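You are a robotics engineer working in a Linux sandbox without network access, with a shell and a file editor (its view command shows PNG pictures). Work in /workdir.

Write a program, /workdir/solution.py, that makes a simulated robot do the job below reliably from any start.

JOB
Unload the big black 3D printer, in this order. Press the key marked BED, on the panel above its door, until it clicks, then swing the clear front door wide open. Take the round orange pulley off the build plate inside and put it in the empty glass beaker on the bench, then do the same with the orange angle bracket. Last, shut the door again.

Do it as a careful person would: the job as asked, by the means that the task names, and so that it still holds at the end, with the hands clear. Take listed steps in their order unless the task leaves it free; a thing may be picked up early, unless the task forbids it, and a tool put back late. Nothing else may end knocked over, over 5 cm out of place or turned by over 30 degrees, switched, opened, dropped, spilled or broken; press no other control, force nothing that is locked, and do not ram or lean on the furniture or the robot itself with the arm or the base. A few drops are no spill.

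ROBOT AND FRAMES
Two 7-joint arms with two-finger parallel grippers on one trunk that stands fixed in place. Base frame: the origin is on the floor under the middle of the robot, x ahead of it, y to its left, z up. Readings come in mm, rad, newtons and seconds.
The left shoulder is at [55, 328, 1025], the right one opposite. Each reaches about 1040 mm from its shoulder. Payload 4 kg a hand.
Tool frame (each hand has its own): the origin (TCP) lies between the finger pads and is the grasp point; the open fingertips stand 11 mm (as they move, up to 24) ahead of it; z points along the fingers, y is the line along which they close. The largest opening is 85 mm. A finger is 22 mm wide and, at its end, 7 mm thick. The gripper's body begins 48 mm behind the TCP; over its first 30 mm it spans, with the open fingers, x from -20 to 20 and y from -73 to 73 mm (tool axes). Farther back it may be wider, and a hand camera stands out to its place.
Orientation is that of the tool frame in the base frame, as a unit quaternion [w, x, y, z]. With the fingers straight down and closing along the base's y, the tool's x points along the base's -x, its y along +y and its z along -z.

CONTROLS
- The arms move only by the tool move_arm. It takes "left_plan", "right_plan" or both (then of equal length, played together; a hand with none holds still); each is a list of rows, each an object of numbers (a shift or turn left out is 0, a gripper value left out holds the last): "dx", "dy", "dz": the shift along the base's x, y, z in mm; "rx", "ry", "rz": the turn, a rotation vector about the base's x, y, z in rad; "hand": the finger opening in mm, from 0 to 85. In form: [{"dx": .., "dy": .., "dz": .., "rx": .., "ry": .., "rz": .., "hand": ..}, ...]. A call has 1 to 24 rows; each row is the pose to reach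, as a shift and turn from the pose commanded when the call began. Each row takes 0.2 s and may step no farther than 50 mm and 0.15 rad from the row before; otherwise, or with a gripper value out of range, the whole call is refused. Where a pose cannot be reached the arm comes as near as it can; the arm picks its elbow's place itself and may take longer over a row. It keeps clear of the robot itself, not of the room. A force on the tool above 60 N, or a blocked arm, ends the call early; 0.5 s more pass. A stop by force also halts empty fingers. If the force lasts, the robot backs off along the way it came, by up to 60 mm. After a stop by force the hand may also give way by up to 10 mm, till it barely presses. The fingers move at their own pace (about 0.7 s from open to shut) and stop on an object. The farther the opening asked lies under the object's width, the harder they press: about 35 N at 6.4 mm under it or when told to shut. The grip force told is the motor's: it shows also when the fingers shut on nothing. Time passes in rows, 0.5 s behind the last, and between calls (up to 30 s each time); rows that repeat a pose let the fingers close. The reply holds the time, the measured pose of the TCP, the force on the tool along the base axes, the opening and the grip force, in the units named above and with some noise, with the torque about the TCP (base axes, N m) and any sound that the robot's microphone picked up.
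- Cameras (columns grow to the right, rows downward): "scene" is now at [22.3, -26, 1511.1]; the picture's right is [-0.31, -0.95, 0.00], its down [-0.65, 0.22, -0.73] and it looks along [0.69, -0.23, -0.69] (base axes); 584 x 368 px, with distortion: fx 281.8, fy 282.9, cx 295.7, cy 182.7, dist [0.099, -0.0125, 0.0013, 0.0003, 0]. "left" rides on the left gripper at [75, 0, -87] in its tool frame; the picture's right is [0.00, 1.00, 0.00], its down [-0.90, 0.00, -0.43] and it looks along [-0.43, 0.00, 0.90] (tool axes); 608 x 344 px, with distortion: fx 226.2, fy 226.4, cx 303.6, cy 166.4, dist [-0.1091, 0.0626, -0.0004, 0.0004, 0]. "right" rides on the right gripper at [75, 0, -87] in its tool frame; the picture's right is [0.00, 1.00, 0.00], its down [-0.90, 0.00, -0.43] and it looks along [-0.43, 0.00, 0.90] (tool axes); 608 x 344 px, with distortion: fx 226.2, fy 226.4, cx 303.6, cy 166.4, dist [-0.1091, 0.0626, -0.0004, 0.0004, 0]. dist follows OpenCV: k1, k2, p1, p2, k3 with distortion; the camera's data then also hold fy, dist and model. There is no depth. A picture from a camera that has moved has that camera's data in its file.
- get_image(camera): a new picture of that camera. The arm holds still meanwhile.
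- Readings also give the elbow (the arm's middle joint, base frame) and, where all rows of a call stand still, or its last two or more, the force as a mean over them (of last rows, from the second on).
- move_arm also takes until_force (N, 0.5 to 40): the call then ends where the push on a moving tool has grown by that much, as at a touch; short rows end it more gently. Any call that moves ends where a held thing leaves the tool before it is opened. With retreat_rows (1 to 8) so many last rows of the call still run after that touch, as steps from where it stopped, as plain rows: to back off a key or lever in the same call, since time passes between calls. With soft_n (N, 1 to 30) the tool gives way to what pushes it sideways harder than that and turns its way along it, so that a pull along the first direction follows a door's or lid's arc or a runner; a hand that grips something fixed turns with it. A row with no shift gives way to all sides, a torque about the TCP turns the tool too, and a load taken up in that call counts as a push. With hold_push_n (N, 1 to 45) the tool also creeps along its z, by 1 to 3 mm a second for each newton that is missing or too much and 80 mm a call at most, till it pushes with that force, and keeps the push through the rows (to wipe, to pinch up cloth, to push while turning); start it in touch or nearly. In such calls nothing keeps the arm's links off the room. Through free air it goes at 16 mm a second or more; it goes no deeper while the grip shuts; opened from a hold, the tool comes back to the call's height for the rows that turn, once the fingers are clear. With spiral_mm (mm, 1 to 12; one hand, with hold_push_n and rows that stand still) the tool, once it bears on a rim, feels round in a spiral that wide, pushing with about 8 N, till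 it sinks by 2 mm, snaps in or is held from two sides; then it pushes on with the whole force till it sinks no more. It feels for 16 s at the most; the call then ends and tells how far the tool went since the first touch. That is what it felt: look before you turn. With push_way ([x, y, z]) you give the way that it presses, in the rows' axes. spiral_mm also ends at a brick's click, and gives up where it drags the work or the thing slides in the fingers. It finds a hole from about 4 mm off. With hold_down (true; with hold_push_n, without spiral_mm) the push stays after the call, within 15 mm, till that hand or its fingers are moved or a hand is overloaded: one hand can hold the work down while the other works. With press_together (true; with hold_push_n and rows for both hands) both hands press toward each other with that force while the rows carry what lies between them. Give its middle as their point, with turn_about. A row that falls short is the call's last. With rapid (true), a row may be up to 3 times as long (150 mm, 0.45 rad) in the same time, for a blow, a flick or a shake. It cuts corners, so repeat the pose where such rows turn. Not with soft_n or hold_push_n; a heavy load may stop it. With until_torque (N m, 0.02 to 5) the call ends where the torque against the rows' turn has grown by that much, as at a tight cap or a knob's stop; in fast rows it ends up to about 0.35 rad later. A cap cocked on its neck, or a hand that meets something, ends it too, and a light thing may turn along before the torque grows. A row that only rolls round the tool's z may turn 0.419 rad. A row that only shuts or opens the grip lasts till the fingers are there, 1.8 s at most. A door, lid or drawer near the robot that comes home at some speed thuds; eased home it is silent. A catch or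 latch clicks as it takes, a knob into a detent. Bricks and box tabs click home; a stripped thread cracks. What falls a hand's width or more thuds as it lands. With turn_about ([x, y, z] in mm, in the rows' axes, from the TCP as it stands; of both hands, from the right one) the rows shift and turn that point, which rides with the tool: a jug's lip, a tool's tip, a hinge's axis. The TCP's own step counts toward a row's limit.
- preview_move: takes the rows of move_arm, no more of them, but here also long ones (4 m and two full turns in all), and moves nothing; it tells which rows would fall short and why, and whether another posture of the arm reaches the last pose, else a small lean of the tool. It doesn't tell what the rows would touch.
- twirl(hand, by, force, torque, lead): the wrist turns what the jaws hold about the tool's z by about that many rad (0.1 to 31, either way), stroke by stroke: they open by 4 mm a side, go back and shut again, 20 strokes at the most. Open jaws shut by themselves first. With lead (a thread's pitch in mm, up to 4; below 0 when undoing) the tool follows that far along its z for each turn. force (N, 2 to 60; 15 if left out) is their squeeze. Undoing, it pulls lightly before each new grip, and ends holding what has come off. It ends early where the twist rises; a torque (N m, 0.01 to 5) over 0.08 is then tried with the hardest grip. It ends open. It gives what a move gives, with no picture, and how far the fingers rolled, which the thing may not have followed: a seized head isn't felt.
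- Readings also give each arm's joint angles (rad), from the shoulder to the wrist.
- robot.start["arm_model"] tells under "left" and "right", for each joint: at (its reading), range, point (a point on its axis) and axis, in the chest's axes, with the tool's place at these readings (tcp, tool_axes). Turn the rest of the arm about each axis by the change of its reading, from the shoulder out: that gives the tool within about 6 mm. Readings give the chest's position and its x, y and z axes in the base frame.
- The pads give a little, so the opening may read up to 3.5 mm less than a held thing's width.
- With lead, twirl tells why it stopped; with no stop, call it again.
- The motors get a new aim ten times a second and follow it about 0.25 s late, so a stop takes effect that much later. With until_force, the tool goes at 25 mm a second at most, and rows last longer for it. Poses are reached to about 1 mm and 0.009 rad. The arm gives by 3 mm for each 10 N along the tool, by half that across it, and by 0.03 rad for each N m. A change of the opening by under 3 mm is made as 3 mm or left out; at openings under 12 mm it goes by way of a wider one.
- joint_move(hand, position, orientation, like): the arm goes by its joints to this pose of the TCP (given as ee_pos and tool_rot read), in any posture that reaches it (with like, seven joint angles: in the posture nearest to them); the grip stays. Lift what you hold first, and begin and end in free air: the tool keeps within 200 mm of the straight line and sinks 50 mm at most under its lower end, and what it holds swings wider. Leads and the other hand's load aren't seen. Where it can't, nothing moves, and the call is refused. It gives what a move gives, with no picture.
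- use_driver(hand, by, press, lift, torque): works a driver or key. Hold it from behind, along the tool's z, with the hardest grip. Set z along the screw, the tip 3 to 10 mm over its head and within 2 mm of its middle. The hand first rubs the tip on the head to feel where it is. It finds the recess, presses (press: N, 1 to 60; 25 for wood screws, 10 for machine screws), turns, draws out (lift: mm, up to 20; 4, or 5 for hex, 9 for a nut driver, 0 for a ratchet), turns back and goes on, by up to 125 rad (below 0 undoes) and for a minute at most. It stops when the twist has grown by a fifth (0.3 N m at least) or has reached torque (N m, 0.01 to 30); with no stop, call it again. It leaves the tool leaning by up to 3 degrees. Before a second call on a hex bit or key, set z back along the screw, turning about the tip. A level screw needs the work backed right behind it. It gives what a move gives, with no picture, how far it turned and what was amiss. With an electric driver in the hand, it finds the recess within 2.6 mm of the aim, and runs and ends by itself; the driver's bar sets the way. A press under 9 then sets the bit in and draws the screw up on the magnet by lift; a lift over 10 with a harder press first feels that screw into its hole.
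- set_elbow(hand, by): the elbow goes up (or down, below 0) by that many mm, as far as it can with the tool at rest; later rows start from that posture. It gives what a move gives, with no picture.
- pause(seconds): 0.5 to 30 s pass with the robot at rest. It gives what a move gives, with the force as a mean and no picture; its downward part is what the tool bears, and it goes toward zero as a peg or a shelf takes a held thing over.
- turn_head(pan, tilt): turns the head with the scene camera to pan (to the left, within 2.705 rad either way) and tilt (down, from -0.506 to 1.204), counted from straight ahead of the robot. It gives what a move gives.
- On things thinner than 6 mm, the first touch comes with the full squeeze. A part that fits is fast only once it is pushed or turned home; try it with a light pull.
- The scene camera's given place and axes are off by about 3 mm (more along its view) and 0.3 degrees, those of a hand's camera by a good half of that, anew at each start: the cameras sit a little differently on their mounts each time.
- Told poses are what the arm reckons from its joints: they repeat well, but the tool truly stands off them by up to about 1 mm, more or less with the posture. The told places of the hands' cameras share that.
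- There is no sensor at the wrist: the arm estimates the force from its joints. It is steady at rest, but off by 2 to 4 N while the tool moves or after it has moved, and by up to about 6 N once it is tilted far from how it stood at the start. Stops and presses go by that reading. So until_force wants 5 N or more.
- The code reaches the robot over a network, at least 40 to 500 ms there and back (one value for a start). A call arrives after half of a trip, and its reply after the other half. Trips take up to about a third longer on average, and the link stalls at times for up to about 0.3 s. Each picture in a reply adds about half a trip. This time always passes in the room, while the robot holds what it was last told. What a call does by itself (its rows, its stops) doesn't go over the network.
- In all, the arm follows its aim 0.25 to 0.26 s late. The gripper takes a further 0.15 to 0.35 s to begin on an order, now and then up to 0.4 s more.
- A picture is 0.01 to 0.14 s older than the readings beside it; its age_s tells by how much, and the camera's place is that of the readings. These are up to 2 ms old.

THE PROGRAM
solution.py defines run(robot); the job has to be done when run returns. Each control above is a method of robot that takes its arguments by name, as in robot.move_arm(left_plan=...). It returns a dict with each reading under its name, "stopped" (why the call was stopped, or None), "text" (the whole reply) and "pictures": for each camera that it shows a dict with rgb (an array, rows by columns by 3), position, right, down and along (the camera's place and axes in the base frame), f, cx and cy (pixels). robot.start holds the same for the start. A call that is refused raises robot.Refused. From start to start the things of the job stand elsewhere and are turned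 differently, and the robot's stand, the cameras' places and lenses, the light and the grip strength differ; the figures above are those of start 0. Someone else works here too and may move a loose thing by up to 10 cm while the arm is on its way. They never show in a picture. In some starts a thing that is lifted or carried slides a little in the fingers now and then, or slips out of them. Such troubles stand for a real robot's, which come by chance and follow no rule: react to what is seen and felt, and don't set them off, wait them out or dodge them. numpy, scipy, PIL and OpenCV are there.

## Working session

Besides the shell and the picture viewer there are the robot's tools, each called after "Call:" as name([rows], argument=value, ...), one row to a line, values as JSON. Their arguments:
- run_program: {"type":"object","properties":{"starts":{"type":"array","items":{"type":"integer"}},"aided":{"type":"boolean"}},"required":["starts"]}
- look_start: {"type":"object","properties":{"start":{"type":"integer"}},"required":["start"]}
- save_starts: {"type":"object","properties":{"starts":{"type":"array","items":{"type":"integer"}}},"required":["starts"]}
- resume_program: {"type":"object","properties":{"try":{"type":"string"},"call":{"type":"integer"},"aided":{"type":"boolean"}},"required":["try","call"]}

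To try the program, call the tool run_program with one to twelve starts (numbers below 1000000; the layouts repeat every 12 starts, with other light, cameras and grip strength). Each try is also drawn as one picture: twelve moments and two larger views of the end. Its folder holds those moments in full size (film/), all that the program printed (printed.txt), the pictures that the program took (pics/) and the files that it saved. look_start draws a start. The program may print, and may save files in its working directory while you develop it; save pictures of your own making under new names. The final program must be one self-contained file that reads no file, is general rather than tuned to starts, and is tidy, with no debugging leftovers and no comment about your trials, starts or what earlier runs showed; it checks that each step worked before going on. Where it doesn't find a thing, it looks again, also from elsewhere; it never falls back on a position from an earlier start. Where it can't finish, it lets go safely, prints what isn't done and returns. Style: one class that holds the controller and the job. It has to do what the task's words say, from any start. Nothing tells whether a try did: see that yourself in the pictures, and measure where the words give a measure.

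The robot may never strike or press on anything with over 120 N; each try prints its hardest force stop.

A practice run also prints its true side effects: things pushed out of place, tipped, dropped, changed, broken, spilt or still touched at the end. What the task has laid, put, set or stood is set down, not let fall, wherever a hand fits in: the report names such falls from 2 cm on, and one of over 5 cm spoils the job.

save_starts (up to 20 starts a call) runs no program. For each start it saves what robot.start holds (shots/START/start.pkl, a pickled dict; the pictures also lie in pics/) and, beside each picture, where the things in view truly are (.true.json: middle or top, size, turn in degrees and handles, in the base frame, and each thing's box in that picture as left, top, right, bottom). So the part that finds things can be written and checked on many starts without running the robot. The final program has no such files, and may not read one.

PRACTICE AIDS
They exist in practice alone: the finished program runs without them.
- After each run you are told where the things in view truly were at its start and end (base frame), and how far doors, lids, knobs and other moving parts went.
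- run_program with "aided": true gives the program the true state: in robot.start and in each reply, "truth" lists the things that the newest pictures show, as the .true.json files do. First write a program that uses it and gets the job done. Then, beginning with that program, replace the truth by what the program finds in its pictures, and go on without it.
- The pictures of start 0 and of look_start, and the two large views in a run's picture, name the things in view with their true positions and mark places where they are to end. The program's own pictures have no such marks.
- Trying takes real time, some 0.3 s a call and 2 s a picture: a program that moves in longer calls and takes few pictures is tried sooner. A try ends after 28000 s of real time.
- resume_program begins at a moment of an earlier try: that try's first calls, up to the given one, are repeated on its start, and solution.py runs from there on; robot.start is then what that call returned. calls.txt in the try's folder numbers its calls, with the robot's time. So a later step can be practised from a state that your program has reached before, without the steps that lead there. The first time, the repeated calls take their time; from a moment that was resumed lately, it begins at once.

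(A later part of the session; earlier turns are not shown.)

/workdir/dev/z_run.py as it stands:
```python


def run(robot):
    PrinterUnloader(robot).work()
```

```bash
cd /workdir/dev; ls; wc -l *.py ../solution.py; cat mk.sh
```

```text
a_head.py
am.py
b_parts.py
c_plan.py
d_move.py
data.py
data2.py
e1.py
e2.py
e3.py
e4.py
e5.py
e6.py
e_see.py
f1.py
f2.py
f3.py
g_job.py
g_old.py
kin0.py
kin_look.py
lib0.py
log.txt
mk.sh
mk2.sh
mock.py
mont.py
off.py
t1.py
t10.py
t11.py
t12.py
t13.py
t14.py
t15.py
t16.py
t17.py
t18.py
t19.py
t2.py
t20.py
t21.py
t3.py
t4.py
t5.py
t6.py
t7.py
t8.py
t9.py
v_aided.py
vis0.py
x_dbg.py
y1.py
y2.py
y_door.py
z_run.py
   136 a_head.py
     1 am.py
   344 b_parts.py
   263 c_plan.py
   118 d_move.py
    16 data.py
    34 data2.py
    14 e1.py
    27 e2.py
    31 e3.py
    21 e4.py
    32 e5.py
    19 e6.py
   138 e_see.py
    19 f1.py
    18 f2.py
     9 f3.py
   345 g_job.py
   309 g_old.py
    31 kin0.py
    21 kin_look.py
    57 lib0.py
    37 mock.py
    11 mont.py
     5 off.py
     5 t1.py
     9 t10.py
    45 t11.py
    45 t12.py
    45 t13.py
     7 t14.py
     9 t15.py
    18 t16.py
     8 t17.py
    11 t18.py
     7 t19.py
    16 t2.py
    16 t20.py
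    16 t21.py
     5 t3.py
    12 t4.py
    14 t5.py
    24 t6.py
    17 t7.py
     8 t8.py
     8 t9.py
    18 v_aided.py
    36 vis0.py
    27 x_dbg.py
     6 y1.py
    15 y2.py
    24 y_door.py
     4 z_run.py
  1375 ../solution.py
  3906 total
#!/bin/bash
cd /workdir/dev; cat a_head.py b_parts.py c_plan.py d_move.py e_see.py g_job.py x_dbg.py z_run.py > ../solution.py
```

```bash
cd /workdir/dev; cat a_head.py b_parts.py
```

```text
import itertools

import cv2
import numpy as np
from scipy import ndimage, optimize
from scipy.spatial.distance import cdist
from scipy.spatial.transform import Rotation

HANDS = ("left", "right")
OTHER = {"left": "right", "right": "left"}

# The printer's frame: origin on the floor under the door's hinge, x into the printer, y to the left.
BENCH_Z, PLATE_Z = 810.0, 914.0
DOOR_WIDTH, DOOR_TOP, DOOR_MID_X = 376.0, 1163.0, 4.0
HANDLE = np.array([-7.0, -361.0, 1055.0])
KEY_Y = (-114.0, -137.0, -160.0, -198.0, -222.0)
KEY_X, KEY_Z, KEY_RADIUS = -5.0, 1213.0, 9.0

# Keep-out boxes as x, y and z ranges.
ROOM_BOXES = [
    [(12, 900), (-520, 2500), (0, 810)],       # bench
    [(0, 545), (0, 42), (810, 1310)],          # printer: left wall
    [(0, 545), (-418, -376), (810, 1310)],     # right wall
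    [(-5, 545), (-376, 0), (1163, 1312)],      # panel and roof
    [(0, 545), (-376, 0), (810, 865)],         # floor
    [(78, 330), (-300, -76), (865, 914)],      # bed
    [(330, 545), (-376, 0), (865, 1163)],      # back
    [(110, 400), (-462, 86), (1240, 1275)],    # carrying handles
    [(10, 900), (-2500, -520), (0, 1270)],     # shelf to the right
    [(90, 900), (-2500, -540), (1270, 1700)],  # what stands on it
    [(-540, 60), (-1550, -880), (0, 720)],     # tool chest
    [(-320, -40), (-1250, -900), (0, 1220)],   # model on it
    [(92, 172), (228, 338), (1015, 1160)],     # display hand
    [(100, 165), (257, 322), (810, 1015)],     # its arm
    [(-10, 900), (360, 2500), (810, 880)],     # flat things on the bench
    [(140, 900), (560, 2500), (810, 1080)],    # cartons
    [(400, 900), (300, 2500), (810, 1400)],    # display stand
    [(640, 900), (-2500, 2500), (0, 2500)],    # window
]
BESIDE_PRINTER_BOX = [[(12, 400), (42, 360), (810, 908)]]
DOOR_BOXES = [[(1, 7), (-DOOR_WIDTH, 0), (862, DOOR_TOP)], [(-16, 2), (-365, -357), (1010, 1100)]]
CROSSBAR_BOX = [[(-90, 165), (-470, 470), (0, 742)]]

# The robot as balls. Trunk: base frame. Arm: from joint, to joint, share of the way. Hand: tool frame.
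TRUNK_BALLS = np.array([(-60, 0, z, 85) for z in range(780, 1460, 55)] + [(-20, 0, 1510, 120)]
                       + [(60, y, z, 52) for y in (-330, 330) for z in (780, 850, 920)], float)
ARM_BALLS = [(1, 3, 0.0, 66), (1, 3, 0.18, 54), (1, 3, 0.34, 50), (1, 3, 0.5, 50), (1, 3, 0.66, 50),
             (1, 3, 0.82, 54), (1, 3, 1.0, 64), (3, 5, 0.22, 54), (3, 5, 0.42, 46), (3, 5, 0.62, 42),
             (3, 5, 0.8, 46), (3, 5, 1.0, 54)]
HAND_BALLS = [(0, 0, -260, 48), (0, 0, -215, 43), (0, 0, -172, 43), (0, 0, -126, 42),
              (52, -25, -158, 26), (52, 25, -158, 26), (80, 0, -98, 26), (-42, 0, -100, 26),
              (0, -20, -72, 26), (0, 20, -72, 26)]
CAMERA_ON_TOOL, CLEAR_SIGHT = np.array([75.0, 0.0, -87.0]), np.array([-0.18, 0.0, 0.984])
MOUNT_SPREAD = np.array([1.8, 1.8, 4.0, 0.2, 0.2, 0.2])
ARM_MARGIN, HAND_MARGIN, FINGER_MARGIN, SELF_MARGIN = 18.0, 9.0, 2.0, 22.0
JOINT_MARGIN, LEAST_AGILITY = 0.12, 0.09


def unit(v):
    v = np.asarray(v, float)
    return v / np.linalg.norm(v, axis=-1, keepdims=True)


def shift(x=0.0, y=0.0, z=0.0):
    T = np.eye(4)
    T[:3, 3] = x, y, z
    return T


def turn(axis, degrees):
    T = np.eye(4)
    T[:3, :3] = Rotation.from_euler(axis, degrees, degrees=True).as_matrix()
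    return T


def apply(T, points):
    return np.asarray(points, float) @ T[:3, :3].T + T[:3, 3]


def aim(point, yaw, pitch, roll=0.0):
    """Tool pose at a point, fingers along yaw and pitched down; at roll 0 the camera is on top."""
    return shift(*point) @ turn("z", yaw) @ turn("y", 90 + pitch) @ turn("z", 180 + roll)


def door_frame(angle):
    return turn("z", -angle)


def rotation_between(A, B):
    """Rotation vectors that turn the poses A into the poses B."""
    return Rotation.from_matrix(B[..., :3, :3] @ np.swapaxes(A[..., :3, :3], -1, -2)).as_rotvec()


def blend(A, B, share):
    T = np.eye(4)
    T[:3, :3] = Rotation.from_rotvec(share * rotation_between(A, B)).as_matrix() @ A[:3, :3]
    T[:3, 3] = A[:3, 3] + share * (B[:3, 3] - A[:3, 3])
    return T


def line(A, B, steps):
    return [blend(A, B, (i + 1) / steps) for i in range(steps)]


def tip_reach(gap):
    """How far the fingertips stand ahead of the TCP at this opening."""
    return float(np.interp(gap, [0, 20, 44, 65, 85], [24, 24, 22, 18, 11]))


def finger_balls(gap):
    """Balls round the fingers' links and round their pads, in the tool frame."""
    tip, half = tip_reach(gap), gap / 2
    knuckle = np.interp(gap, [0, 44, 85], [52, 60, 64])
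    links = [(0, s * y, z, r) for s in (-1, 1) for y, z, r in
             ((half + 7, tip - 46, 14), (half + 22, tip - 53, 14),
              ((half + 22 + knuckle) / 2, tip - 72, 15), (knuckle, tip - 92, 15))]
    pads = [(x, s * (half + 4), tip - back, 6) for s in (-1, 1) for x in (-6, 6) for back in (5, 21)]
    return links, pads


def box_distance(points, boxes):
    """Distance from each point to the nearest box, below 0 inside."""
    boxes = np.asarray(boxes, np.float32)
    middle, half = boxes.mean(2), (boxes[..., 1] - boxes[..., 0]) / 2
    points = points.astype(np.float32)
    dx, dy, dz = (np.abs(points[..., k, None] - middle[:, k]) - half[:, k] for k in range(3))
    outside = np.sqrt(np.maximum(dx, 0) ** 2 + np.maximum(dy, 0) ** 2 + np.maximum(dz, 0) ** 2)
    return (outside + np.minimum(np.maximum(np.maximum(dx, dy), dz), 0)).min(-1)


def ball_distance(points, balls):
    """Distance from each point to the nearest ball."""
    squared = (points ** 2).sum(-1)[..., None] + (balls[:, :3] ** 2).sum(-1) - 2 * points @ balls[:, :3].T
    return (np.sqrt(np.maximum(squared, 0)) - balls[:, 3]).min(-1)




def box_corners(xs, ys, zs):
    return np.array(list(itertools.product(xs, ys, zs)), float)


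# The parts as convex pieces, with the origin in the middle of the face they were printed on.
CIRCLE = np.array([(np.cos(a), np.sin(a), 0) for a in np.linspace(0, 2 * np.pi, 24, endpoint=False)])
SHAPES = {
    "pulley": [np.vstack([r * CIRCLE + (0, 0, low), r * CIRCLE + (0, 0, high)])
               for r, low, high in ((22, 0, 4), (17, 4, 16), (22, 16, 20))],
    "bracket": [box_corners((-15, 15), (20, 25), (0, 35)), box_corners((-15, 15), (-25, 25), (0, 4)),
                np.array([(x, y, z) for x in (-2, 2) for y, z in ((20, 4), (20, 28), (-15, 4))], float)],
}
# The ways in which each part can lie, as the direction that then points down.
RESTS = {"pulley": [(0, 0, -1), (1, 0, 0)], "bracket": [(0, 0, -1), (0, 1, 0), (1, 0, 0), (-1, 0, 0), (0, -31, 45)]}
# What a part can lie on: x range, y range and height of the build plate, the printer's floor and the bench.
SUPPORTS = [((70, 318), (-308, -68), PLATE_Z), ((0, 330), (-376, 0), 865.0), ((12, 400), (42, 400), BENCH_Z)]
BEAKER_INNER, BEAKER_OUTER, BEAKER_RIM_Z = 33.0, 36.0, BENCH_Z + 95
RIM_RADIUS = (BEAKER_INNER + BEAKER_OUTER) / 2
# How far a part may shift and turn from a guess: on a level support, and between the fingers (tool axes).
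ON_SUPPORT, SLIDING, IN_FINGERS = (30, 30, 0, 0, 0, 40), (30, 30, 0, 0, 0, 0), (5, 1, 5, 2, 8, 2)
SIDE_STIFFNESS = 6.7
DOOR_OPEN, GREATEST_DEPTH = 110.0, 46.0
LAST=[] #DBG

# Attitudes of the tool (yaw, pitch, roll) from which a hand's camera looks at things.
PANEL_SIGHTS = list(itertools.product((-25, 0, 25), (10, 25, 40), (0, 180)))
PLATE_SIGHTS = list(itertools.product((-25, 0, 25), (15, 25, 35), (0,)))
SIGHTS_FROM_ABOVE = list(itertools.product(range(-180, 180, 30), (50, 65, 80), (0,)))
# Pitch and roll of the tool with which a part may be lowered into the beaker.
LEANS = list(itertools.product(range(20, 91, 10), range(-180, 180, 15)))

# The panel's looks: y range, z range and colour of its frame, band, key plate, display, lettering and logo.
PANEL_PAINT = [
    ((-418, 42), (1163, 1310), (0.20, 0.20, 0.20)), ((-372, -1), (1163, 1263), (0.24, 0.34, 0.36)),
    ((-242, -11.7), (1178, 1246), (0.55, 0.55, 0.53)), ((-92.7, -16.7), (1195.2, 1233.2), (0.15, 0.15, 0.15)),
    ((-90.2, -19.2), (1197.7, 1230.7), (0.57, 0.62, 0.53)), ((-335, -266), (1211, 1220), (0.46, 0.5, 0.5)),
    ((-323, -266), (1195, 1202), (0.48, 0.52, 0.52)),
] + [((-362.3 + 2 * k, -341.3 - 2 * k), (1206.3 + 5.8 * k, 1210.3 + 5.8 * k), (0.65, 0.65, 0.65)) for k in range(4)]
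PANEL_MIDDLE = np.array([0.0, -188.0, 1213.0])
# Patches of the panel that serve as landmarks: middle, half width, half height.
LANDMARKS = [((-2, -20, 1213), 22, 25), ((-2, -85, 1213), 16, 25), ((-2, -137, 1213), 36, 15),
             ((-2.5, -210, 1213), 26, 15), ((1, -352, 1216), 15, 15)]


def panel_pattern(points, blur):
    """What the panel shows on a grid of its points; blur is in steps of that grid."""
    y, z = points[..., 1], points[..., 2]
    pattern = np.zeros(points.shape, np.float32)
    for (y0, y1), (z0, z1), colour in PANEL_PAINT:
        pattern[(y0 < y) & (y < y1) & (z0 < z) & (z < z1)] = colour
    for key_y in KEY_Y:
        pattern[np.hypot(y - key_y, z - KEY_Z) < KEY_RADIUS] = 0.25
    return cv2.GaussianBlur(pattern, (0, 0), blur)


def upright_grid(middle, half_y, half_z, step):
    """Points of an upright plane in rows and columns, as seen from the front."""
    y, z = np.meshgrid(np.arange(-half_y, half_y + 0.01, step), np.arange(-half_z, half_z + 0.01, step))
    return middle - np.stack([0 * y, y, z], -1)


# A view is a picture with "pose", the camera's frame (x right, y down, z along), and its lens.

def project(view, points):
    """The pixels at which a view shows these points; far outside for those that it can't show."""
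    local = (np.asarray(points, float) - view["pose"][:3, 3]) @ view["pose"][:3, :3]
    x, y = (local[..., k] / np.maximum(local[..., 2], 1) for k in (0, 1))
    k1, k2, p1, p2, k3 = view["dist"]
    r2 = x * x + y * y
    radial = 1 + r2 * (k1 + r2 * (k2 + r2 * k3))
    bent = np.stack([x * radial + 2 * p1 * x * y + p2 * (r2 + 2 * x * x),
                     y * radial + 2 * p2 * x * y + p1 * (r2 + 2 * y * y)], -1)
    pixels = bent * view["lens"].diagonal()[:2] + view["lens"][:2, 2]
    return np.where(((r2 < 3.5) & (local[..., 2] > 1))[..., None], pixels, -1e3)


def sight_lines(view, pixels):
    flat = cv2.undistortPoints(np.asarray(pixels, float).reshape(-1, 1, 2), view["lens"], view["dist"])[:, 0]
    return unit(np.c_[flat, np.ones(len(flat))] @ view["pose"][:3, :3].T)


def sample(view, image, points, outside=0.0):
    """An image of a view, read at a grid of points."""
    pixels = project(view, points).astype(np.float32)
    return cv2.remap(image.astype(np.float32, copy=False), pixels, None, cv2.INTER_LINEAR, borderValue=(outside,) * 3)


def hidden_by(view, balls):
    """Mask of the pixels that these balls cover."""
    height, width = view["rgb"].shape[:2]
    pixels = np.stack(np.meshgrid(np.arange(1.5, width, 4), np.arange(1.5, height, 4)), -1)
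    centres = balls[:, :3] - view["pose"][:3, 3]
    along = sight_lines(view, pixels) @ centres.T
    covered = ((along > 0) & ((centres ** 2).sum(1) - along ** 2 < balls[:, 3] ** 2)).any(1)
    return cv2.resize(covered.reshape(pixels.shape[:2]).astype(np.float32), (width, height)) > 0.5


def search_panel(view):
    """Where the printer stands in the view's frame: its frame there and how well its panel matches."""
    height = np.array([0, 0, 1232])
    pattern = panel_pattern(upright_grid(PANEL_MIDDLE * (1, 1, 0) + height, 208, 64, 1), 4)
    image = np.minimum(view["rgb"], 0.8)
    image[view["hidden"]] = 0.3
    image = cv2.GaussianBlur(image, (0, 0), 1)
    eye = view["pose"][:3, 3] * (1, 1, 0)
    heading = np.degrees(np.arctan2(view["pose"][1, 2], view["pose"][0, 2]))
    strip, coarse, found = upright_grid(height, 904, 64, 8), pattern[::8, ::8].copy(), []
    for yaw, distance in itertools.product(heading + np.arange(-70, 71, 7), np.arange(150, 1100, 12)):
        plane = shift(*eye) @ turn("z", yaw) @ shift(x=distance)
        match = cv2.matchTemplate(sample(view, image, apply(plane, strip), 0.3), coarse, cv2.TM_CCOEFF_NORMED)[0]
        found.append((match.max(), plane @ shift(y=696 - 8 * match.argmax())))
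    points, fine = upright_grid(height, 208, 64, 4), pattern[::4, ::4]

    def moved(frame, change):
        return frame @ shift(*change[:2]) @ turn("z", change[2] / 3)

    def mismatch(change, frame):
        placed = apply(moved(frame, change), points)
        seen = sample(view, view["hidden"], placed, 1) < 0.1
        if seen.mean() < 0.35:
            return 1.0
        a, b = sample(view, image, placed)[seen], fine[seen]
        a, b = a - a.mean(0), b - b.mean(0)
        return -(a * b).sum() / np.sqrt((a * a).sum() * (b * b).sum() + 1e-9) * seen.mean() ** 0.1

    fits = [(optimize.minimize(mismatch, np.zeros(3), (frame,), "Nelder-Mead",
                               options={"initial_simplex": 6 * np.eye(4, 3), "xatol": 0.2, "fatol": 1e-3}), frame)
            for _, frame in sorted(found, key=lambda item: -item[0])[:12]]
    fit, frame = min(fits, key=lambda item: item[0].fun)
    return moved(frame, fit.x) @ shift(y=-PANEL_MIDDLE[1]), -fit.fun


def find_landmarks(view, reach):
    """The panel's landmarks within this reach of where they are expected: their points and pixels."""
    def peak(a, b, c):
        return (a - c) / (2 * (a - 2 * b + c) - 1e-9)

    grey, found = view["rgb"].mean(2), []
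    for middle, half_y, half_z in LANDMARKS:
        pattern = panel_pattern(upright_grid(middle, half_y, half_z, 0.5), 2).mean(2)
        around = sample(view, grey, upright_grid(middle, half_y + reach, half_z + reach, 0.5))
        match = cv2.matchTemplate(around, pattern, cv2.TM_CCOEFF_NORMED)
        i, j = np.add(np.unravel_index(match[1:-1, 1:-1].argmax(), np.subtract(match.shape, 2)), 1)
        seen = np.add(middle, (0, reach - (j + peak(*match[i, j - 1:j + 2])) / 2,
                               reach - (i + peak(*match[i - 1:i + 2, j])) / 2))
        if match[i, j] > 0.62 and sample(view, np.ones_like(grey), upright_grid(seen, half_y, half_z, 2)).min() > 0.99:
            found.append((*middle, *project(view, seen)))
    return np.reshape(found, (-1, 5))


def orange_mask(view):
    rgb = cv2.GaussianBlur(view["rgb"] ** 2, (0, 0), 0.6)
    excess = rgb[..., 0] - rgb[..., 1]
    redness = excess / (rgb[..., 0] + 0.03)
    strong = redness[(redness > 0.35) & (excess > 0.06)]
    least = max(0.29, 0.62 * np.percentile(strong, 75)) if strong.size else 1
    return (redness > least) & (excess > np.maximum(0.03, 0.5 * cv2.dilate(excess, np.ones((3, 3)))))


def outlines(view):
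    """The outlines of a view's orange patches as pixels, without those at the picture's edge or at the robot."""
    unsure = ndimage.binary_dilation(view["hidden"], iterations=2, border_value=1)
    contours, _ = cv2.findContours(view["orange"].astype(np.uint8), cv2.RETR_EXTERNAL, cv2.CHAIN_APPROX_NONE)
    kept = [c[~unsure[c[:, 0, 1], c[:, 0, 0]], 0].astype(float) for c in contours if cv2.contourArea(c) > 25]
    return [pixels for pixels in kept if len(pixels) > 15]


def outside_part(view, name, pose, pixels):
    """How far each pixel lies outside the silhouette of a part in this pose, below 0 inside."""
    distances = []
    for piece in SHAPES[name]:
        corners = project(view, apply(pose, piece))
        hull = corners[cv2.convexHull(corners.astype(np.float32), returnPoints=False)[:, 0]]
        edges = np.roll(hull, -1, 0) - hull
        normals = edges[:, ::-1] * (1, -1) / (np.linalg.norm(edges, axis=1, keepdims=True) + 1e-9)
        distances.append((pixels @ normals.T - (hull * normals).sum(1)).max(1))
    return np.min(distances, 0)


def part_match(view, name, pose):
    """From 0 to 1: how well the orange pixels agree with a part in this pose. None if it is hardly in sight."""
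    corners = project(view, apply(pose, np.vstack(SHAPES[name])))
    low = np.maximum(corners.min(0) - 6, 0).astype(int)
    high = np.minimum(corners.max(0) + 7, view["rgb"].shape[1::-1]).astype(int)
    u, v = (a.ravel() for a in np.meshgrid(np.arange(low[0], high[0]), np.arange(low[1], high[1])))
    distance = outside_part(view, name, pose, np.c_[u, v])
    inside, around = distance < -0.5, (distance > 1) & (distance < 6)
    orange, shown = view["orange"][v, u], ~view["hidden"][v, u]
    if corners.min() < -200 or (inside & shown).sum() < max(40, 0.15 * inside.sum()):
        return None
    return (inside & shown & orange).sum() / ((inside & shown).sum() + (around & shown & orange).sum())


def fit_part(views, name, pose, frame, spreads):
    """Fits a part's pose to the views' outlines. It may shift (mm) and turn (degrees) along the axes of
    the frame by about the spreads. Gives the pose and how well it matches."""
    spreads, middle = np.array(spreads, float), apply(pose, np.vstack(SHAPES[name])).mean(0)
    free = np.flatnonzero(spreads)

    def moved(x):
        change = np.zeros(6)
        change[free] = x * spreads[free]
        T = shift(*(middle + frame[:3, :3] @ change[:3]))
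        T[:3, :3] = Rotation.from_rotvec(frame[:3, :3] @ np.radians(change[3:])).as_matrix()
        return T @ shift(*-middle) @ pose

    def misfits(x, near, scale):
        off = np.concatenate([outside_part(view, name, moved(x), pixels) + 0.5 for view, pixels in zip(views, near)])
        return np.r_[off / np.sqrt(1 + (off / scale) ** 2) * np.sqrt(40 / len(off)), x]

    x = np.zeros(len(free))
    for scale in (5, 1.5):
        near = [pixels[np.abs(outside_part(view, name, moved(x), pixels)) < 3 * scale]
                for view in views for pixels in [np.vstack([np.empty((0, 2))] + view["outlines"])]]
        if sum(map(len, near)) < 15:
            return pose, 0.0
        x = optimize.least_squares(misfits, x, args=(near, scale), method="lm", ftol=1e-3, max_nfev=120).x
    matches = [m for m in (part_match(view, name, moved(x)) for view in views) if m is not None]
    return moved(x), np.mean(matches) if matches else 0.0


def lying(name, down, yaw):
    """A part's pose when it lies with this direction down, turned by yaw, with its middle over the origin."""
    T = np.eye(4)
    T[:3, :3] = Rotation.align_vectors([(0, 0, -1)], [unit(down)])[0].as_matrix()
    points = apply(T, np.vstack(SHAPES[name]))
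    return turn("z", yaw) @ shift(*-points.mean(0)[:2], -points[:, 2].min()) @ T


def search_part(views, name):
    """The pose in which the views show a part lying, or None."""
    best = (0.8, None)
    for down in RESTS[name]:
        guesses = []
        for view, (xs, ys, z) in itertools.product(views, SUPPORTS):
            for pixels in view["outlines"]:
                eye, ray = view["pose"][:3, 3], sight_lines(view, pixels.mean(0))[0]
                x, y, _ = eye + ray * (z + 12 - eye[2]) / min(ray[2], -0.01)
                if xs[0] < x < xs[1] and ys[0] < y < ys[1]:
                    poses = [shift(x, y, z) @ lying(name, down, yaw) for yaw in range(0, 360, 20)]
                    misfit = [np.abs(outside_part(view, name, pose, pixels)).mean() for pose in poses]
                    guesses += [(misfit[k], poses[k]) for k in np.argsort(misfit)[:3]]
        for _, guess in sorted(guesses, key=lambda item: item[0])[:12]:
            pose, match = fit_part(views, name, guess, np.eye(4), ON_SUPPORT)
            best = max(best, (match, pose), key=lambda item: item[0])
        if best[0] > 0.93:
            break
    LAST.append(best[0]) #DBG
    return best[1]


def in_free_sight(view, points):
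    """Which points of a grid are in the picture and hidden neither by the robot nor by a part."""
    return sample(view, view["hidden"] | view["orange"], points, 1) < 0.01


def search_rim(views, around, reach):
    """Looks for the beaker's rim, a thin dark ring, within this reach of a point. Gives what fit_rim gives."""
    side = np.arange(-reach - 45, reach + 46.0)
    grid = np.stack(np.meshgrid(around[0] + side, around[1] + side, [BEAKER_RIM_Z], indexing="ij"), -1)[:, :, 0]
    radius = np.hypot(*np.meshgrid(*[np.arange(-45, 46.0)] * 2))
    ring, flanks = (np.exp(-0.5 * (np.abs(radius - RIM_RADIUS) - off) ** 2).astype(np.float32) for off in (0, 4.5))
    total = 0
    for view in views:
        grey = cv2.GaussianBlur(sample(view, view["rgb"].mean(2), grid), (0, 0), 0.7)
        closed = cv2.morphologyEx(grey, cv2.MORPH_CLOSE, cv2.getStructuringElement(cv2.MORPH_ELLIPSE, (7, 7)))
        lines = np.minimum((closed - grey) / (closed + 0.2), 0.1) * in_free_sight(view, grid)
        total = total + cv2.matchTemplate(lines, ring / ring.sum() - flanks / flanks.sum(), cv2.TM_CCORR)
    i, j = np.unravel_index(total.argmax(), total.shape)
    return fit_rim(views, grid[i + 45, j + 45, :2])


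def fit_rim(views, middle):
    """Refines the rim's middle. Gives it, the share of the rim in sight, and the share of that which is found."""
    angles, offsets = np.linspace(0, 2 * np.pi, 72, endpoint=False), np.arange(-8, 8.1, 0.25)
    outward = np.c_[np.cos(angles), np.sin(angles)]
    for _ in range(2):
        flat = middle + outward[:, None] * (RIM_RADIUS + offsets)[:, None]
        points = np.dstack([flat, np.full(flat.shape[:2], BEAKER_RIM_Z)])
        grey = np.vstack([sample(view, cv2.GaussianBlur(view["rgb"].mean(2), (0, 0), 0.6), points) for view in views])
        shown = np.vstack([in_free_sight(view, points[:, 16:-16]) for view in views]).all(1)
        grey = ndimage.uniform_filter1d(grey, 7)
        flank = np.minimum(grey[:, :-28], grey[:, 28:])
        dip = (flank - grey[:, 14:-14]) / (flank + 0.2)
        off, ways = offsets[14:-14][dip.argmax(1)], np.tile(outward, (len(views), 1))
        dark = shown & (dip.max(1) > 0.02)
        step = optimize.least_squares(lambda x: np.r_[ways[dark] @ x - off[dark], 0.2 * x], np.zeros(2),
                                      loss="cauchy", f_scale=0.7).x
        middle = middle + step
    found = dark & (np.abs(ways @ step - off) < 1.5)
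    LAST.append(np.median(off[found]) if found.any() else 0) #DBG
    return middle, shown.mean(), found.sum() / max(shown.sum(), 1)


def orange_in_beaker(view, beaker):
    """Mask of the orange pixels that lie within the beaker's silhouette."""
    ends = np.vstack([BEAKER_OUTER * CIRCLE + (*beaker, z) for z in (BENCH_Z, BEAKER_RIM_Z)])
    inside = np.zeros(view["orange"].shape, np.uint8)
    cv2.fillConvexPoly(inside, cv2.convexHull(project(view, ends).astype(np.int32)), 1)
    return view["orange"] & (inside > 0)


def pinches(name, part):
    """Where the fingers can close across a lying part: a point, the line of closing (part's frame), the width."""
    if name == "pulley":
        flat = abs(part[2, 2]) > 0.9
        return [((0, 0, 10), CIRCLE[:12], 44) if flat else ((0, 0, 10), [(0, 0, 1)], 20)]
    if abs(part[2, 0]) > 0.9:
        return [((0, 0, 2), [(0, 1, 0)], 50), ((0, 22.5, 17.5), [(0, 0, 1)], 35)]
    return [((0, 20, 4), [(1, 0, 0)], 30)]


def grasps(name, part, pitch):
    """Ways to take a lying part with the fingers so pitched: the width, and tool poses that hold it alike."""
    sin, cos = np.sin(np.radians(pitch)), np.cos(np.radians(pitch))
    support, ways = apply(part, np.vstack(SHAPES[name]))[:, 2].min(), []
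    if name == "bracket" and part[2, 2] > 0.9:
        by_wall = aim((-3.5 - 11 * sin, 0, 31 - 11 * cos), 0, pitch)
        ways += [(5, [part @ shift(y=22.5) @ turn("z", yaw) @ by_wall]) for yaw in (0, 180)]
    for point, lines, width in pinches(name, part):
        x, y, z = apply(part, point)
        across = np.array(lines) @ part[:3, :3].T
        sides = [[shift(x, y, max(z - 8, support + 4)) @ turn("z", yaw + side) @ aim((11 * sin, 0, 11 * cos), 0, pitch)
                  for yaw in np.degrees(np.arctan2(across[:, 1], across[:, 0]))] for side in (-90, 90)]
        ways += [(width, tips) for tips in ([sides[0] + sides[1]] if name == "pulley" else sides)]
    return [(width, [tip @ shift(z=-tip_reach(width)) for tip in tips]) for width, tips in ways]


def release_pose(points, gap, pitch, roll):
    """The tool pose, from the middle of the beaker's rim, that has the held points as deep in it as the hand
    allows. With it that depth and the part's play to the glass."""
    pads = [(x, s * (gap / 2 + 3.7), tip_reach(gap) - back, 4)
            for s in (-1, 1) for x in (-8, 0, 8) for back in range(3, 40, 7)]
    balls, T = np.array(HAND_BALLS + finger_balls(gap)[0] + pads, float), aim((0, 0, 0), 0, pitch, roll)
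    held, centres = apply(T, points), apply(T, balls[:, :3])
    middle, radius = cv2.minEnclosingCircle(held[:, :2].astype(np.float32))
    off_wall, reach = np.abs(np.linalg.norm(centres[:, :2] - middle, axis=1) - RIM_RADIUS), balls[:, 3] + 6
    over_rim = np.sqrt(np.maximum(reach ** 2 - off_wall ** 2, 0)) - centres[:, 2]
    height = over_rim[off_wall < reach].max(initial=-held[:, 2].min() - GREATEST_DEPTH)
    return shift(-middle[0], -middle[1], height) @ T, -height - held[:, 2].min(), BEAKER_INNER - radius
```

```bash
cd /workdir/dev; cat c_plan.py d_move.py
```

```text
class PrinterUnloader:
    def __init__(self, robot):
        self.robot = robot
        self.state = dict(robot.start)
        self.rng = np.random.default_rng(0)
        self.models = {hand: self.read_arm_model(hand) for hand in HANDS}
        self.to_base = np.eye(4)
        self.to_room = np.eye(4)
        self.door = 0.0
        self.beaker = None
        self.load = {hand: None for hand in HANDS}
        self.parked = {hand: False for hand in HANDS}
        self.parking = {hand: self.joints(hand) for hand in HANDS}
        self.heard = ""
        self.mounts = {camera: np.zeros(6) for camera in HANDS + ("scene",)}
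        self.sightings = []
        self.way_back = None
        self.aimed = {hand: self.tool(hand) for hand in HANDS}

    # ---------------------------------------------------------------- kinematics

    def read_arm_model(self, hand):
        model = self.state["arm_model"][hand]
        chest = shift(*self.state["chest position"])
        chest[:3, :3] = np.array(self.state["chest axes"]).T
        tool = shift(*model["tcp"])
        tool[:3, :3] = Rotation.from_matrix(np.array(model["tool_axes"]).T).as_matrix()
        axes = unit(np.array(model["axis"]) @ chest[:3, :3].T)
        low, high = np.array(model["range"]).T
        return {"at": np.array(model["at"]), "low": low, "high": high, "tool": chest @ tool, "axes": axes,
                "points": apply(chest, model["point"]), "cross": [np.cross(np.eye(3), a) for a in axes]}

    def set_printer(self, to_base):
        self.to_base, self.to_room = to_base, np.linalg.inv(to_base)

    def joints(self, hand):
        return np.array(self.state[hand + "_joint angles"], float)

    def gap(self, hand):
        return float(self.state[hand + "_finger_gap"])

    def tool(self, hand):
        w, x, y, z = self.state[hand + "_tool_rot"]
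        T = shift(*self.state[hand + "_ee_pos"])
        T[:3, :3] = Rotation.from_quat([x, y, z, w]).as_matrix()
        return self.to_room @ T

    def chain(self, hand, Q):
        """Joint points, joint axes and tool pose for each posture."""
        model, Q = self.models[hand], np.atleast_2d(Q)
        R = np.tile(self.to_room[:3, :3], (len(Q), 1, 1))
        t = np.tile(self.to_room[:3, 3], (len(Q), 1))
        points, axes = np.empty((2, len(Q), 7, 3))
        for j, K in enumerate(model["cross"]):
            points[:, j], axes[:, j] = R @ model["points"][j] + t, R @ model["axes"][j]
            angle = (Q[:, j] - model["at"][j])[:, None, None]
            R = R @ (np.eye(3) + np.sin(angle) * K + (1 - np.cos(angle)) * (K @ K))
            t = points[:, j] - R @ model["points"][j]
        T = np.tile(np.eye(4), (len(Q), 1, 1))
        T[:, :3, :3], T[:, :3, 3] = R, t
        return points, axes, T @ model["tool"]

    @staticmethod
    def joint_effects(points, axes, T):
        """The tool's shift (in units of 300 mm) and turn for a turn of each joint."""
        return np.concatenate([np.cross(axes, T[:, None, :3, 3] - points) / 300, axes], 2)

    def agility(self, hand, Q):
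        """How far each posture is from a singular one, in which the arm can't hold the tool steady."""
        Jt = self.joint_effects(*self.chain(hand, Q))
        return np.sqrt(np.abs(np.linalg.eigvalsh(np.swapaxes(Jt, 1, 2) @ Jt)[:, 0]))

    def solve(self, hand, goals, Q, rounds):
        """Postures that reach the goals by the least joint motion from Q, and which of them got there."""
        model, Q = self.models[hand], np.array(np.atleast_2d(Q), float)
        goals = np.broadcast_to(goals, (len(Q), 4, 4))
        size, active = np.ones(len(Q)), np.arange(len(Q))
        for _ in range(rounds):
            if not len(active):
                break
            points, axes, T = self.chain(hand, Q[active])
            error = np.hstack([(goals[active, :3, 3] - T[:, :3, 3]) / 300, rotation_between(T, goals[active])])
            size[active] = np.linalg.norm(error, axis=1)
            Jt = self.joint_effects(points, axes, T)
            damping = (1e-5 + 0.05 * size[active] ** 2)[:, None, None] * np.eye(6)
            step = Jt @ np.linalg.solve(np.swapaxes(Jt, 1, 2) @ Jt + damping, error[..., None])
            Q[active] = np.clip(Q[active] + step[..., 0], model["low"], model["high"])
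            active = active[size[active] > 1e-3]
        return Q, size < 3e-3

    def joint_room(self, hand, Q):
        model = self.models[hand]
        return np.minimum(Q - model["low"], model["high"] - Q).min(-1)

    # ---------------------------------------------------------------- clearance

    def hand_balls(self, hand, T, gap, touching=False):
        """Centres (per tool pose), radii and wanted margins of the balls round a hand and its load."""
        fine, pads = finger_balls(gap)
        if not touching:
            fine = fine + pads + ([] if self.load[hand] is None else [self.load[hand]])
        balls = np.array(HAND_BALLS + fine, float)
        centres = balls[:, :3] @ np.swapaxes(T[:, :3, :3], 1, 2) + T[:, None, :3, 3]
        return centres, balls[:, 3], np.repeat([HAND_MARGIN, FINGER_MARGIN], [len(HAND_BALLS), len(fine)])

    def arm_balls(self, hand, Q, gap, touching=False):
        """The same for the whole arm, per posture."""
        points, _, T = self.chain(hand, Q)
        centres, radii, margins = self.hand_balls(hand, T, gap, touching)
        on_arm = np.stack([points[:, a] * (1 - share) + points[:, b] * share for a, b, share, _ in ARM_BALLS], 1)
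        return (np.concatenate([on_arm, centres], 1), np.r_[[ball[3] for ball in ARM_BALLS], radii],
                np.r_[[ARM_MARGIN] * len(ARM_BALLS), margins])

    def room_clearance(self, centres, radii, margins, door, touching):
        distance = np.minimum(box_distance(centres, ROOM_BOXES + ([] if touching else BESIDE_PRINTER_BOX)),
                              box_distance(apply(door_frame(-door), centres), DOOR_BOXES))
        return (distance - radii - margins).min(1)

    def clearance(self, hand, Q, gap=None, door=None, touching=False, partner_parked=False):
        """Room in mm that each posture has beyond the wanted margins; the pads may touch if so told."""
        centres, radii, margins = self.arm_balls(hand, Q, self.gap(hand) if gap is None else gap, touching)
        room = self.room_clearance(centres, radii, margins, self.door if door is None else door, touching)
        other = OTHER[hand]
        other_centres, other_radii, _ = self.arm_balls(
            other, self.parking[other] if partner_parked else self.joints(other), self.gap(other))
        body = np.vstack([np.c_[apply(self.to_room, TRUNK_BALLS[:, :3]), TRUNK_BALLS[:, 3]],
                          np.c_[other_centres[0], other_radii]])
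        free = np.minimum(ball_distance(centres[:, 3:], body),
                          box_distance(apply(self.to_base, centres[:, 3:]), CROSSBAR_BOX)) - radii[3:]
        wrist = len(ARM_BALLS) - 1
        own = np.linalg.norm(centres[:, wrist:, None] - centres[:, None, :5], axis=-1) - radii[wrist:, None] - radii[:5]
        return np.minimum(room, np.minimum(free.min(1), own.min((1, 2))) - SELF_MARGIN)

    # ---------------------------------------------------------------- planning

    def rate_postures(self, hand, Q, **situation):
        """1 where a posture has ample room to the world and to the joints' ends, below 0 where it has too little."""
        return np.minimum.reduce([np.ones(len(Q)), self.clearance(hand, Q, **situation) / 20,
                                  (self.joint_room(hand, Q) - JOINT_MARGIN) / 0.25,
                                  (self.agility(hand, Q) - LEAST_AGILITY) / 0.1])

    def follow(self, hand, paths, Q, doors=None, **situation):
        """Plays tool paths from the postures Q as the arm would: worst rating on the way and last posture."""
        Q, rating = np.array(np.atleast_2d(Q), float), np.ones(len(paths))
        for k in range(paths.shape[1]):
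            alive = np.flatnonzero(rating > -1)
            if not len(alive):
                break
            if doors is not None:
                situation["door"] = doors[k]
            reached, ok = self.solve(hand, paths[alive, k], Q[alive], 5)
            ok &= np.abs(reached - Q[alive]).max(1) < 0.5
            Q[alive] = reached
            rating[alive] = np.where(ok, np.minimum(rating[alive], self.rate_postures(hand, reached, **situation)), -9)
        return rating, Q

    def rank_strokes(self, hand, paths, costs=None, seeds=2000, **situation):
        """For alternative tool paths: (cost, index, first posture, last posture) of those that work, best first."""
        paths, model = np.array(paths), self.models[hand]
        fitting, touching = np.arange(len(paths)), situation.get("touching", False)
        for k in (-1, 0):
            if len(fitting):
                balls = self.hand_balls(hand, paths[fitting, k], situation.get("gap", self.gap(hand)), touching)
                fitting = fitting[self.room_clearance(*balls, situation.get("doors", [self.door])[k], touching) >= 0]
        if not len(fitting):
            return []
        index = np.repeat(fitting, max(12, seeds // len(fitting)))
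        Q = self.rng.uniform(model["low"], model["high"], (len(index), 7))
        Q[:, 1] *= 0.6
        Q, ok = self.solve(hand, paths[index, 0], Q, 25)
        ok &= self.joint_room(hand, Q) > JOINT_MARGIN
        index, Q = index[ok], Q[ok]
        rating, last = self.follow(hand, paths[index], Q, **situation)
        travel = np.abs(Q - self.joints(hand))
        cost = 1 - rating + 0.08 * travel.max(1) + 0.03 * travel.sum(1)
        if costs is not None:
            cost += np.asarray(costs)[index]
        return [(cost[k], index[k], Q[k], last[k]) for k in np.argsort(cost) if rating[k] >= 0]

    def works(self, hand, path, **situation):
        """Whether the arm can follow this tool path from the posture that it is in."""
        return self.follow(hand, np.array([path]), self.joints(hand), **situation)[0][0] > -0.25

    def hands_for(self, paths, costs=None, **situation):
        """The hands that can follow one of these tool paths, the better one first."""
        best = {hand: self.rank_strokes(hand, paths, costs, partner_parked=True, **situation) for hand in HANDS}
        return sorted((hand for hand in HANDS if best[hand]), key=lambda h: best[h][0][0] + 0.3 * self.parked[h])

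    def parking_paths(self, hand):
        side = 1 if hand == "left" else -1
        spots = [(60 + 330 * np.cos(a), side * 330 * (1 + np.sin(a)), z) for a in (1.5, 1.9, 2.3) for z in (1150, 1280)]
        return [[self.to_room @ aim(spot, yaw, 75)] for spot in spots for yaw in (-90, 0, 90, 180)]

    def choose_parking(self):
        for hand in HANDS:
            for _, _, posture, _ in self.rank_strokes(hand, self.parking_paths(hand))[:1]:
                self.parking[hand] = posture

    def plan_transit(self, hand, goal):
        """Postures from here to the goal with free straight legs between them, or None."""
        ends = np.array([self.joints(hand), goal])
        end_room = np.minimum(self.clearance(hand, ends), 15) - 2
        agility = min(LEAST_AGILITY, 0.8 * self.agility(hand, ends).min())
        for extra in (20, 6):
            def allowed(Q):
                away = np.abs(Q[:, None] - ends).max(2)
                need = np.minimum((end_room + 60 * np.maximum(away - 0.08, 0)).min(1), extra)
                return (self.clearance(hand, Q) >= need) & (self.agility(hand, Q) >= agility)

            def free(a, b):
                Q = np.linspace(a, b, int(np.linalg.norm(b - a) / 0.03) + 5)
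                return allowed(Q[2::5]).all() and allowed(Q).all()

            if free(*ends):
                return list(ends)
            route = self.grow_trees(self.models[hand], ends, allowed, free)
            if route is not None:
                return self.shorten(route, free)
        return None

    def grow_trees(self, model, ends, allowed, free):
        """Grows a tree of postures from each end till they meet; gives the way through them, or None."""
        nodes, parents = [ends[:1], ends[1:]], [[None], [None]]

        def branch(side, node):
            return [] if node is None else branch(side, parents[side][node]) + [nodes[side][node]]

        for n in range(120):
            side = n % 2
            mine, theirs = nodes[side], nodes[1 - side]
            centres = np.vstack([self.rng.choice(mine, 10), self.rng.choice(theirs, 6)])
            targets = np.clip(centres + self.rng.normal(0, 0.3 + n / 150, centres.shape),
                              model["low"] + 0.15, model["high"] - 0.15)
            near = cdist(targets, mine).argmin(1)
            step = unit(targets - mine[near]) * np.minimum(np.linalg.norm(targets - mine[near], axis=1), 0.5)[:, None] / 16
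            Q = mine[near, None] + step[:, None] * np.arange(1, 17)[:, None]
            steps = np.cumprod(allowed(Q.reshape(-1, 7)).reshape(-1, 16), 1).sum(1)
            grown = np.flatnonzero(steps > 2)
            if not len(grown):
                continue
            new = Q[grown, steps[grown] - 2]
            nodes[side] = np.vstack([mine, new])
            parents[side] += near[grown].tolist()
            apart = cdist(new, theirs)
            for k in np.argsort(apart.min(1))[:4]:
                if free(new[k], theirs[apart[k].argmin()]):
                    route = branch(side, len(mine) + k) + branch(1 - side, apart[k].argmin())[::-1]
                    return route[::-1] if side else route
        return None

    def shorten(self, route, free):
        for _ in range(80):
            a, b = np.sort(self.rng.uniform(0, len(route) - 1, 2))
            i, j = int(a), int(b)
            p, q = route[i] + (a - i) * (route[i + 1] - route[i]), route[j] + (b - j) * (route[j + 1] - route[j])
            if j > i and free(p, q):
                route = route[:i + 1] + [p, q] + route[j + 1:]
        kept = [0]
        while kept[-1] < len(route) - 1:
            kept.append(next(j for j in range(len(route) - 1, kept[-1], -1)
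                             if j == kept[-1] + 1 or free(route[kept[-1]], route[j])))
        return [route[k] for k in kept]

    # ---------------------------------------------------------------- motion

    def call(self, control, **arguments):
        reply = getattr(self.robot, control)(**arguments)
        self.state.update(reply)
        self.heard = str(reply.get("heard", ""))
        return reply

    def force(self, hand):
        return self.to_room[:3, :3] @ self.state[hand + "_force"]

    def move(self, hand, poses, gap=None, speed=30.0, turn_speed=0.1, rest=0, **options):
        """Goes through the poses on straight lines, speed in mm a row. Returns why it stopped, or None."""
        way, last = [], self.aimed[hand]
        for goal in poses:
            goal = self.to_base @ goal
            steps = max(np.linalg.norm(goal[:3, 3] - last[:3, 3]) / speed,
                        np.linalg.norm(rotation_between(last, goal)) / turn_speed, 1)
            way += line(last, goal, int(np.ceil(steps - 1e-6)))
            last = goal
        way += [last] * rest
        for k in range(0, len(way), 24):
            origin, rows = self.aimed[hand], []
            for T in way[k:k + 24]:
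                values = np.r_[T[:3, 3] - origin[:3, 3], rotation_between(origin, T)]
                rows.append(dict(zip(("dx", "dy", "dz", "rx", "ry", "rz"), values.tolist())))
                if gap is not None:
                    rows[-1]["hand"] = float(gap)
            reply = self.call("move_arm", **{hand + "_plan": rows}, **options)
            short = next((str(v) for key, v in reply.items() if "out of reach" in key), None)
            if reply["stopped"] or short:
                if not options: self.show(hand,'   MOVE STOPPED %s %s'%(short,self.heard)) #DBG
                self.aimed[hand] = self.to_base @ self.tool(hand)
                return reply["stopped"] or short
            self.aimed[hand] = T
        return None

    def grip(self, hand, gap):
        self.move(hand, [], gap=gap, rest=4)
        return self.gap(hand)

    def hop(self, hand, q):
        T = self.to_base @ self.chain(hand, q)[2][0]
        x, y, z, w = Rotation.from_matrix(T[:3, :3]).as_quat().tolist()
        reply = self.call("joint_move", hand=hand, position=T[:3, 3].tolist(), orientation=[w, x, y, z],
                          like=q.tolist())
        self.aimed[hand] = self.to_base @ self.tool(hand) if reply["stopped"] else T
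        return reply["stopped"]

    def split_leg(self, hand, a, b):
        """Postures from a to b, so close together that the tool goes nearly straight from each to the next."""
        T = self.chain(hand, [a, (a + b) / 2, b])[2]
        straight = blend(T[0], T[2], 0.5)
        swerve = np.linalg.norm(rotation_between(T[1], straight))
        if (np.abs(b - a).max() < 1.0 and np.linalg.norm(T[1, :3, 3] - straight[:3, 3]) < 30
                and (self.load[hand] is None or swerve < 0.02)):
            return [b]
        return self.split_leg(hand, a, (a + b) / 2) + self.split_leg(hand, (a + b) / 2, b)

    def transit(self, hand, goal):
        """Goes by the joints to a posture, and plans anew where the arm strays. Tells whether it got there."""
        for _ in range(4):
            route = self.plan_transit(hand, goal)
            if route is None:
                self.log('   no route') #DBG
                return False
            steps = route[:1] + [q for a, b in zip(route, route[1:]) for q in self.split_leg(hand, a, b)]
            for planned, q in zip(steps, steps[1:]):
                room, planned_room = (self.clearance(hand, np.linspace(start, q, 12)).min()
                                      for start in (self.joints(hand), planned))
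                if room < min(planned_room - 3, 5):
                    self.log('   STRAYED',hand,room,planned_room) #DBG
                    break
                try:
                    if self.hop(hand, q):
                        self.show(hand,'   HOP STOPPED '+self.heard) #DBG
                        return False
                    if self.heard or np.abs(self.joints(hand)-q).max()>0.3: self.log('   HOP',hand,q,self.joints(hand)-q,self.heard) #DBG
                except self.robot.Refused:
                    self.log('   REFUSED',hand,self.joints(hand),q) #DBG
                    break
            else:
                return True
        return False

    def begin(self, hand, paths, costs=None, seeds=2500, **situation):
        """Goes to the beginning of the best of these tool paths that works. Gives its index, or None."""
        tried = []
        for _, index, first, _ in self.rank_strokes(hand, paths, costs, seeds, **situation):
            if any(np.abs(first - other).max() < 0.35 for other in tried):
                continue
            if self.transit(hand, first) and self.works(hand, paths[index], **situation):
                return index
            self.log('   BEGIN failed',hand,index,np.abs(self.joints(hand)-first).max()) #DBG
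            tried.append(first)
            if len(tried) == 6 or self.lost_load(hand):
                break
        self.log('   NO STROKE',hand,len(tried)) #DBG
        return None

    def lost_load(self, hand):
        """Whether the part that this hand carried has just left it."""
        lost = self.load[hand] is not None and self.grip(hand, 0) < 2
        if lost:
            self.load[hand] = None
            self.log('   LOST LOAD',hand,self.tool(hand)[:3,3]) #DBG
        return lost

    def park(self, hand):
        """Takes an arm out of the way, to its own side of the robot."""
        if not self.parked[hand] and self.begin(hand, self.parking_paths(hand)) is None:
            raise RuntimeError(f"the {hand} arm finds no way back")
        self.parked[hand], self.parking[hand] = True, self.joints(hand)

    def take_turn(self, hand):
        self.park(OTHER[hand])
        self.parked[hand] = False
```

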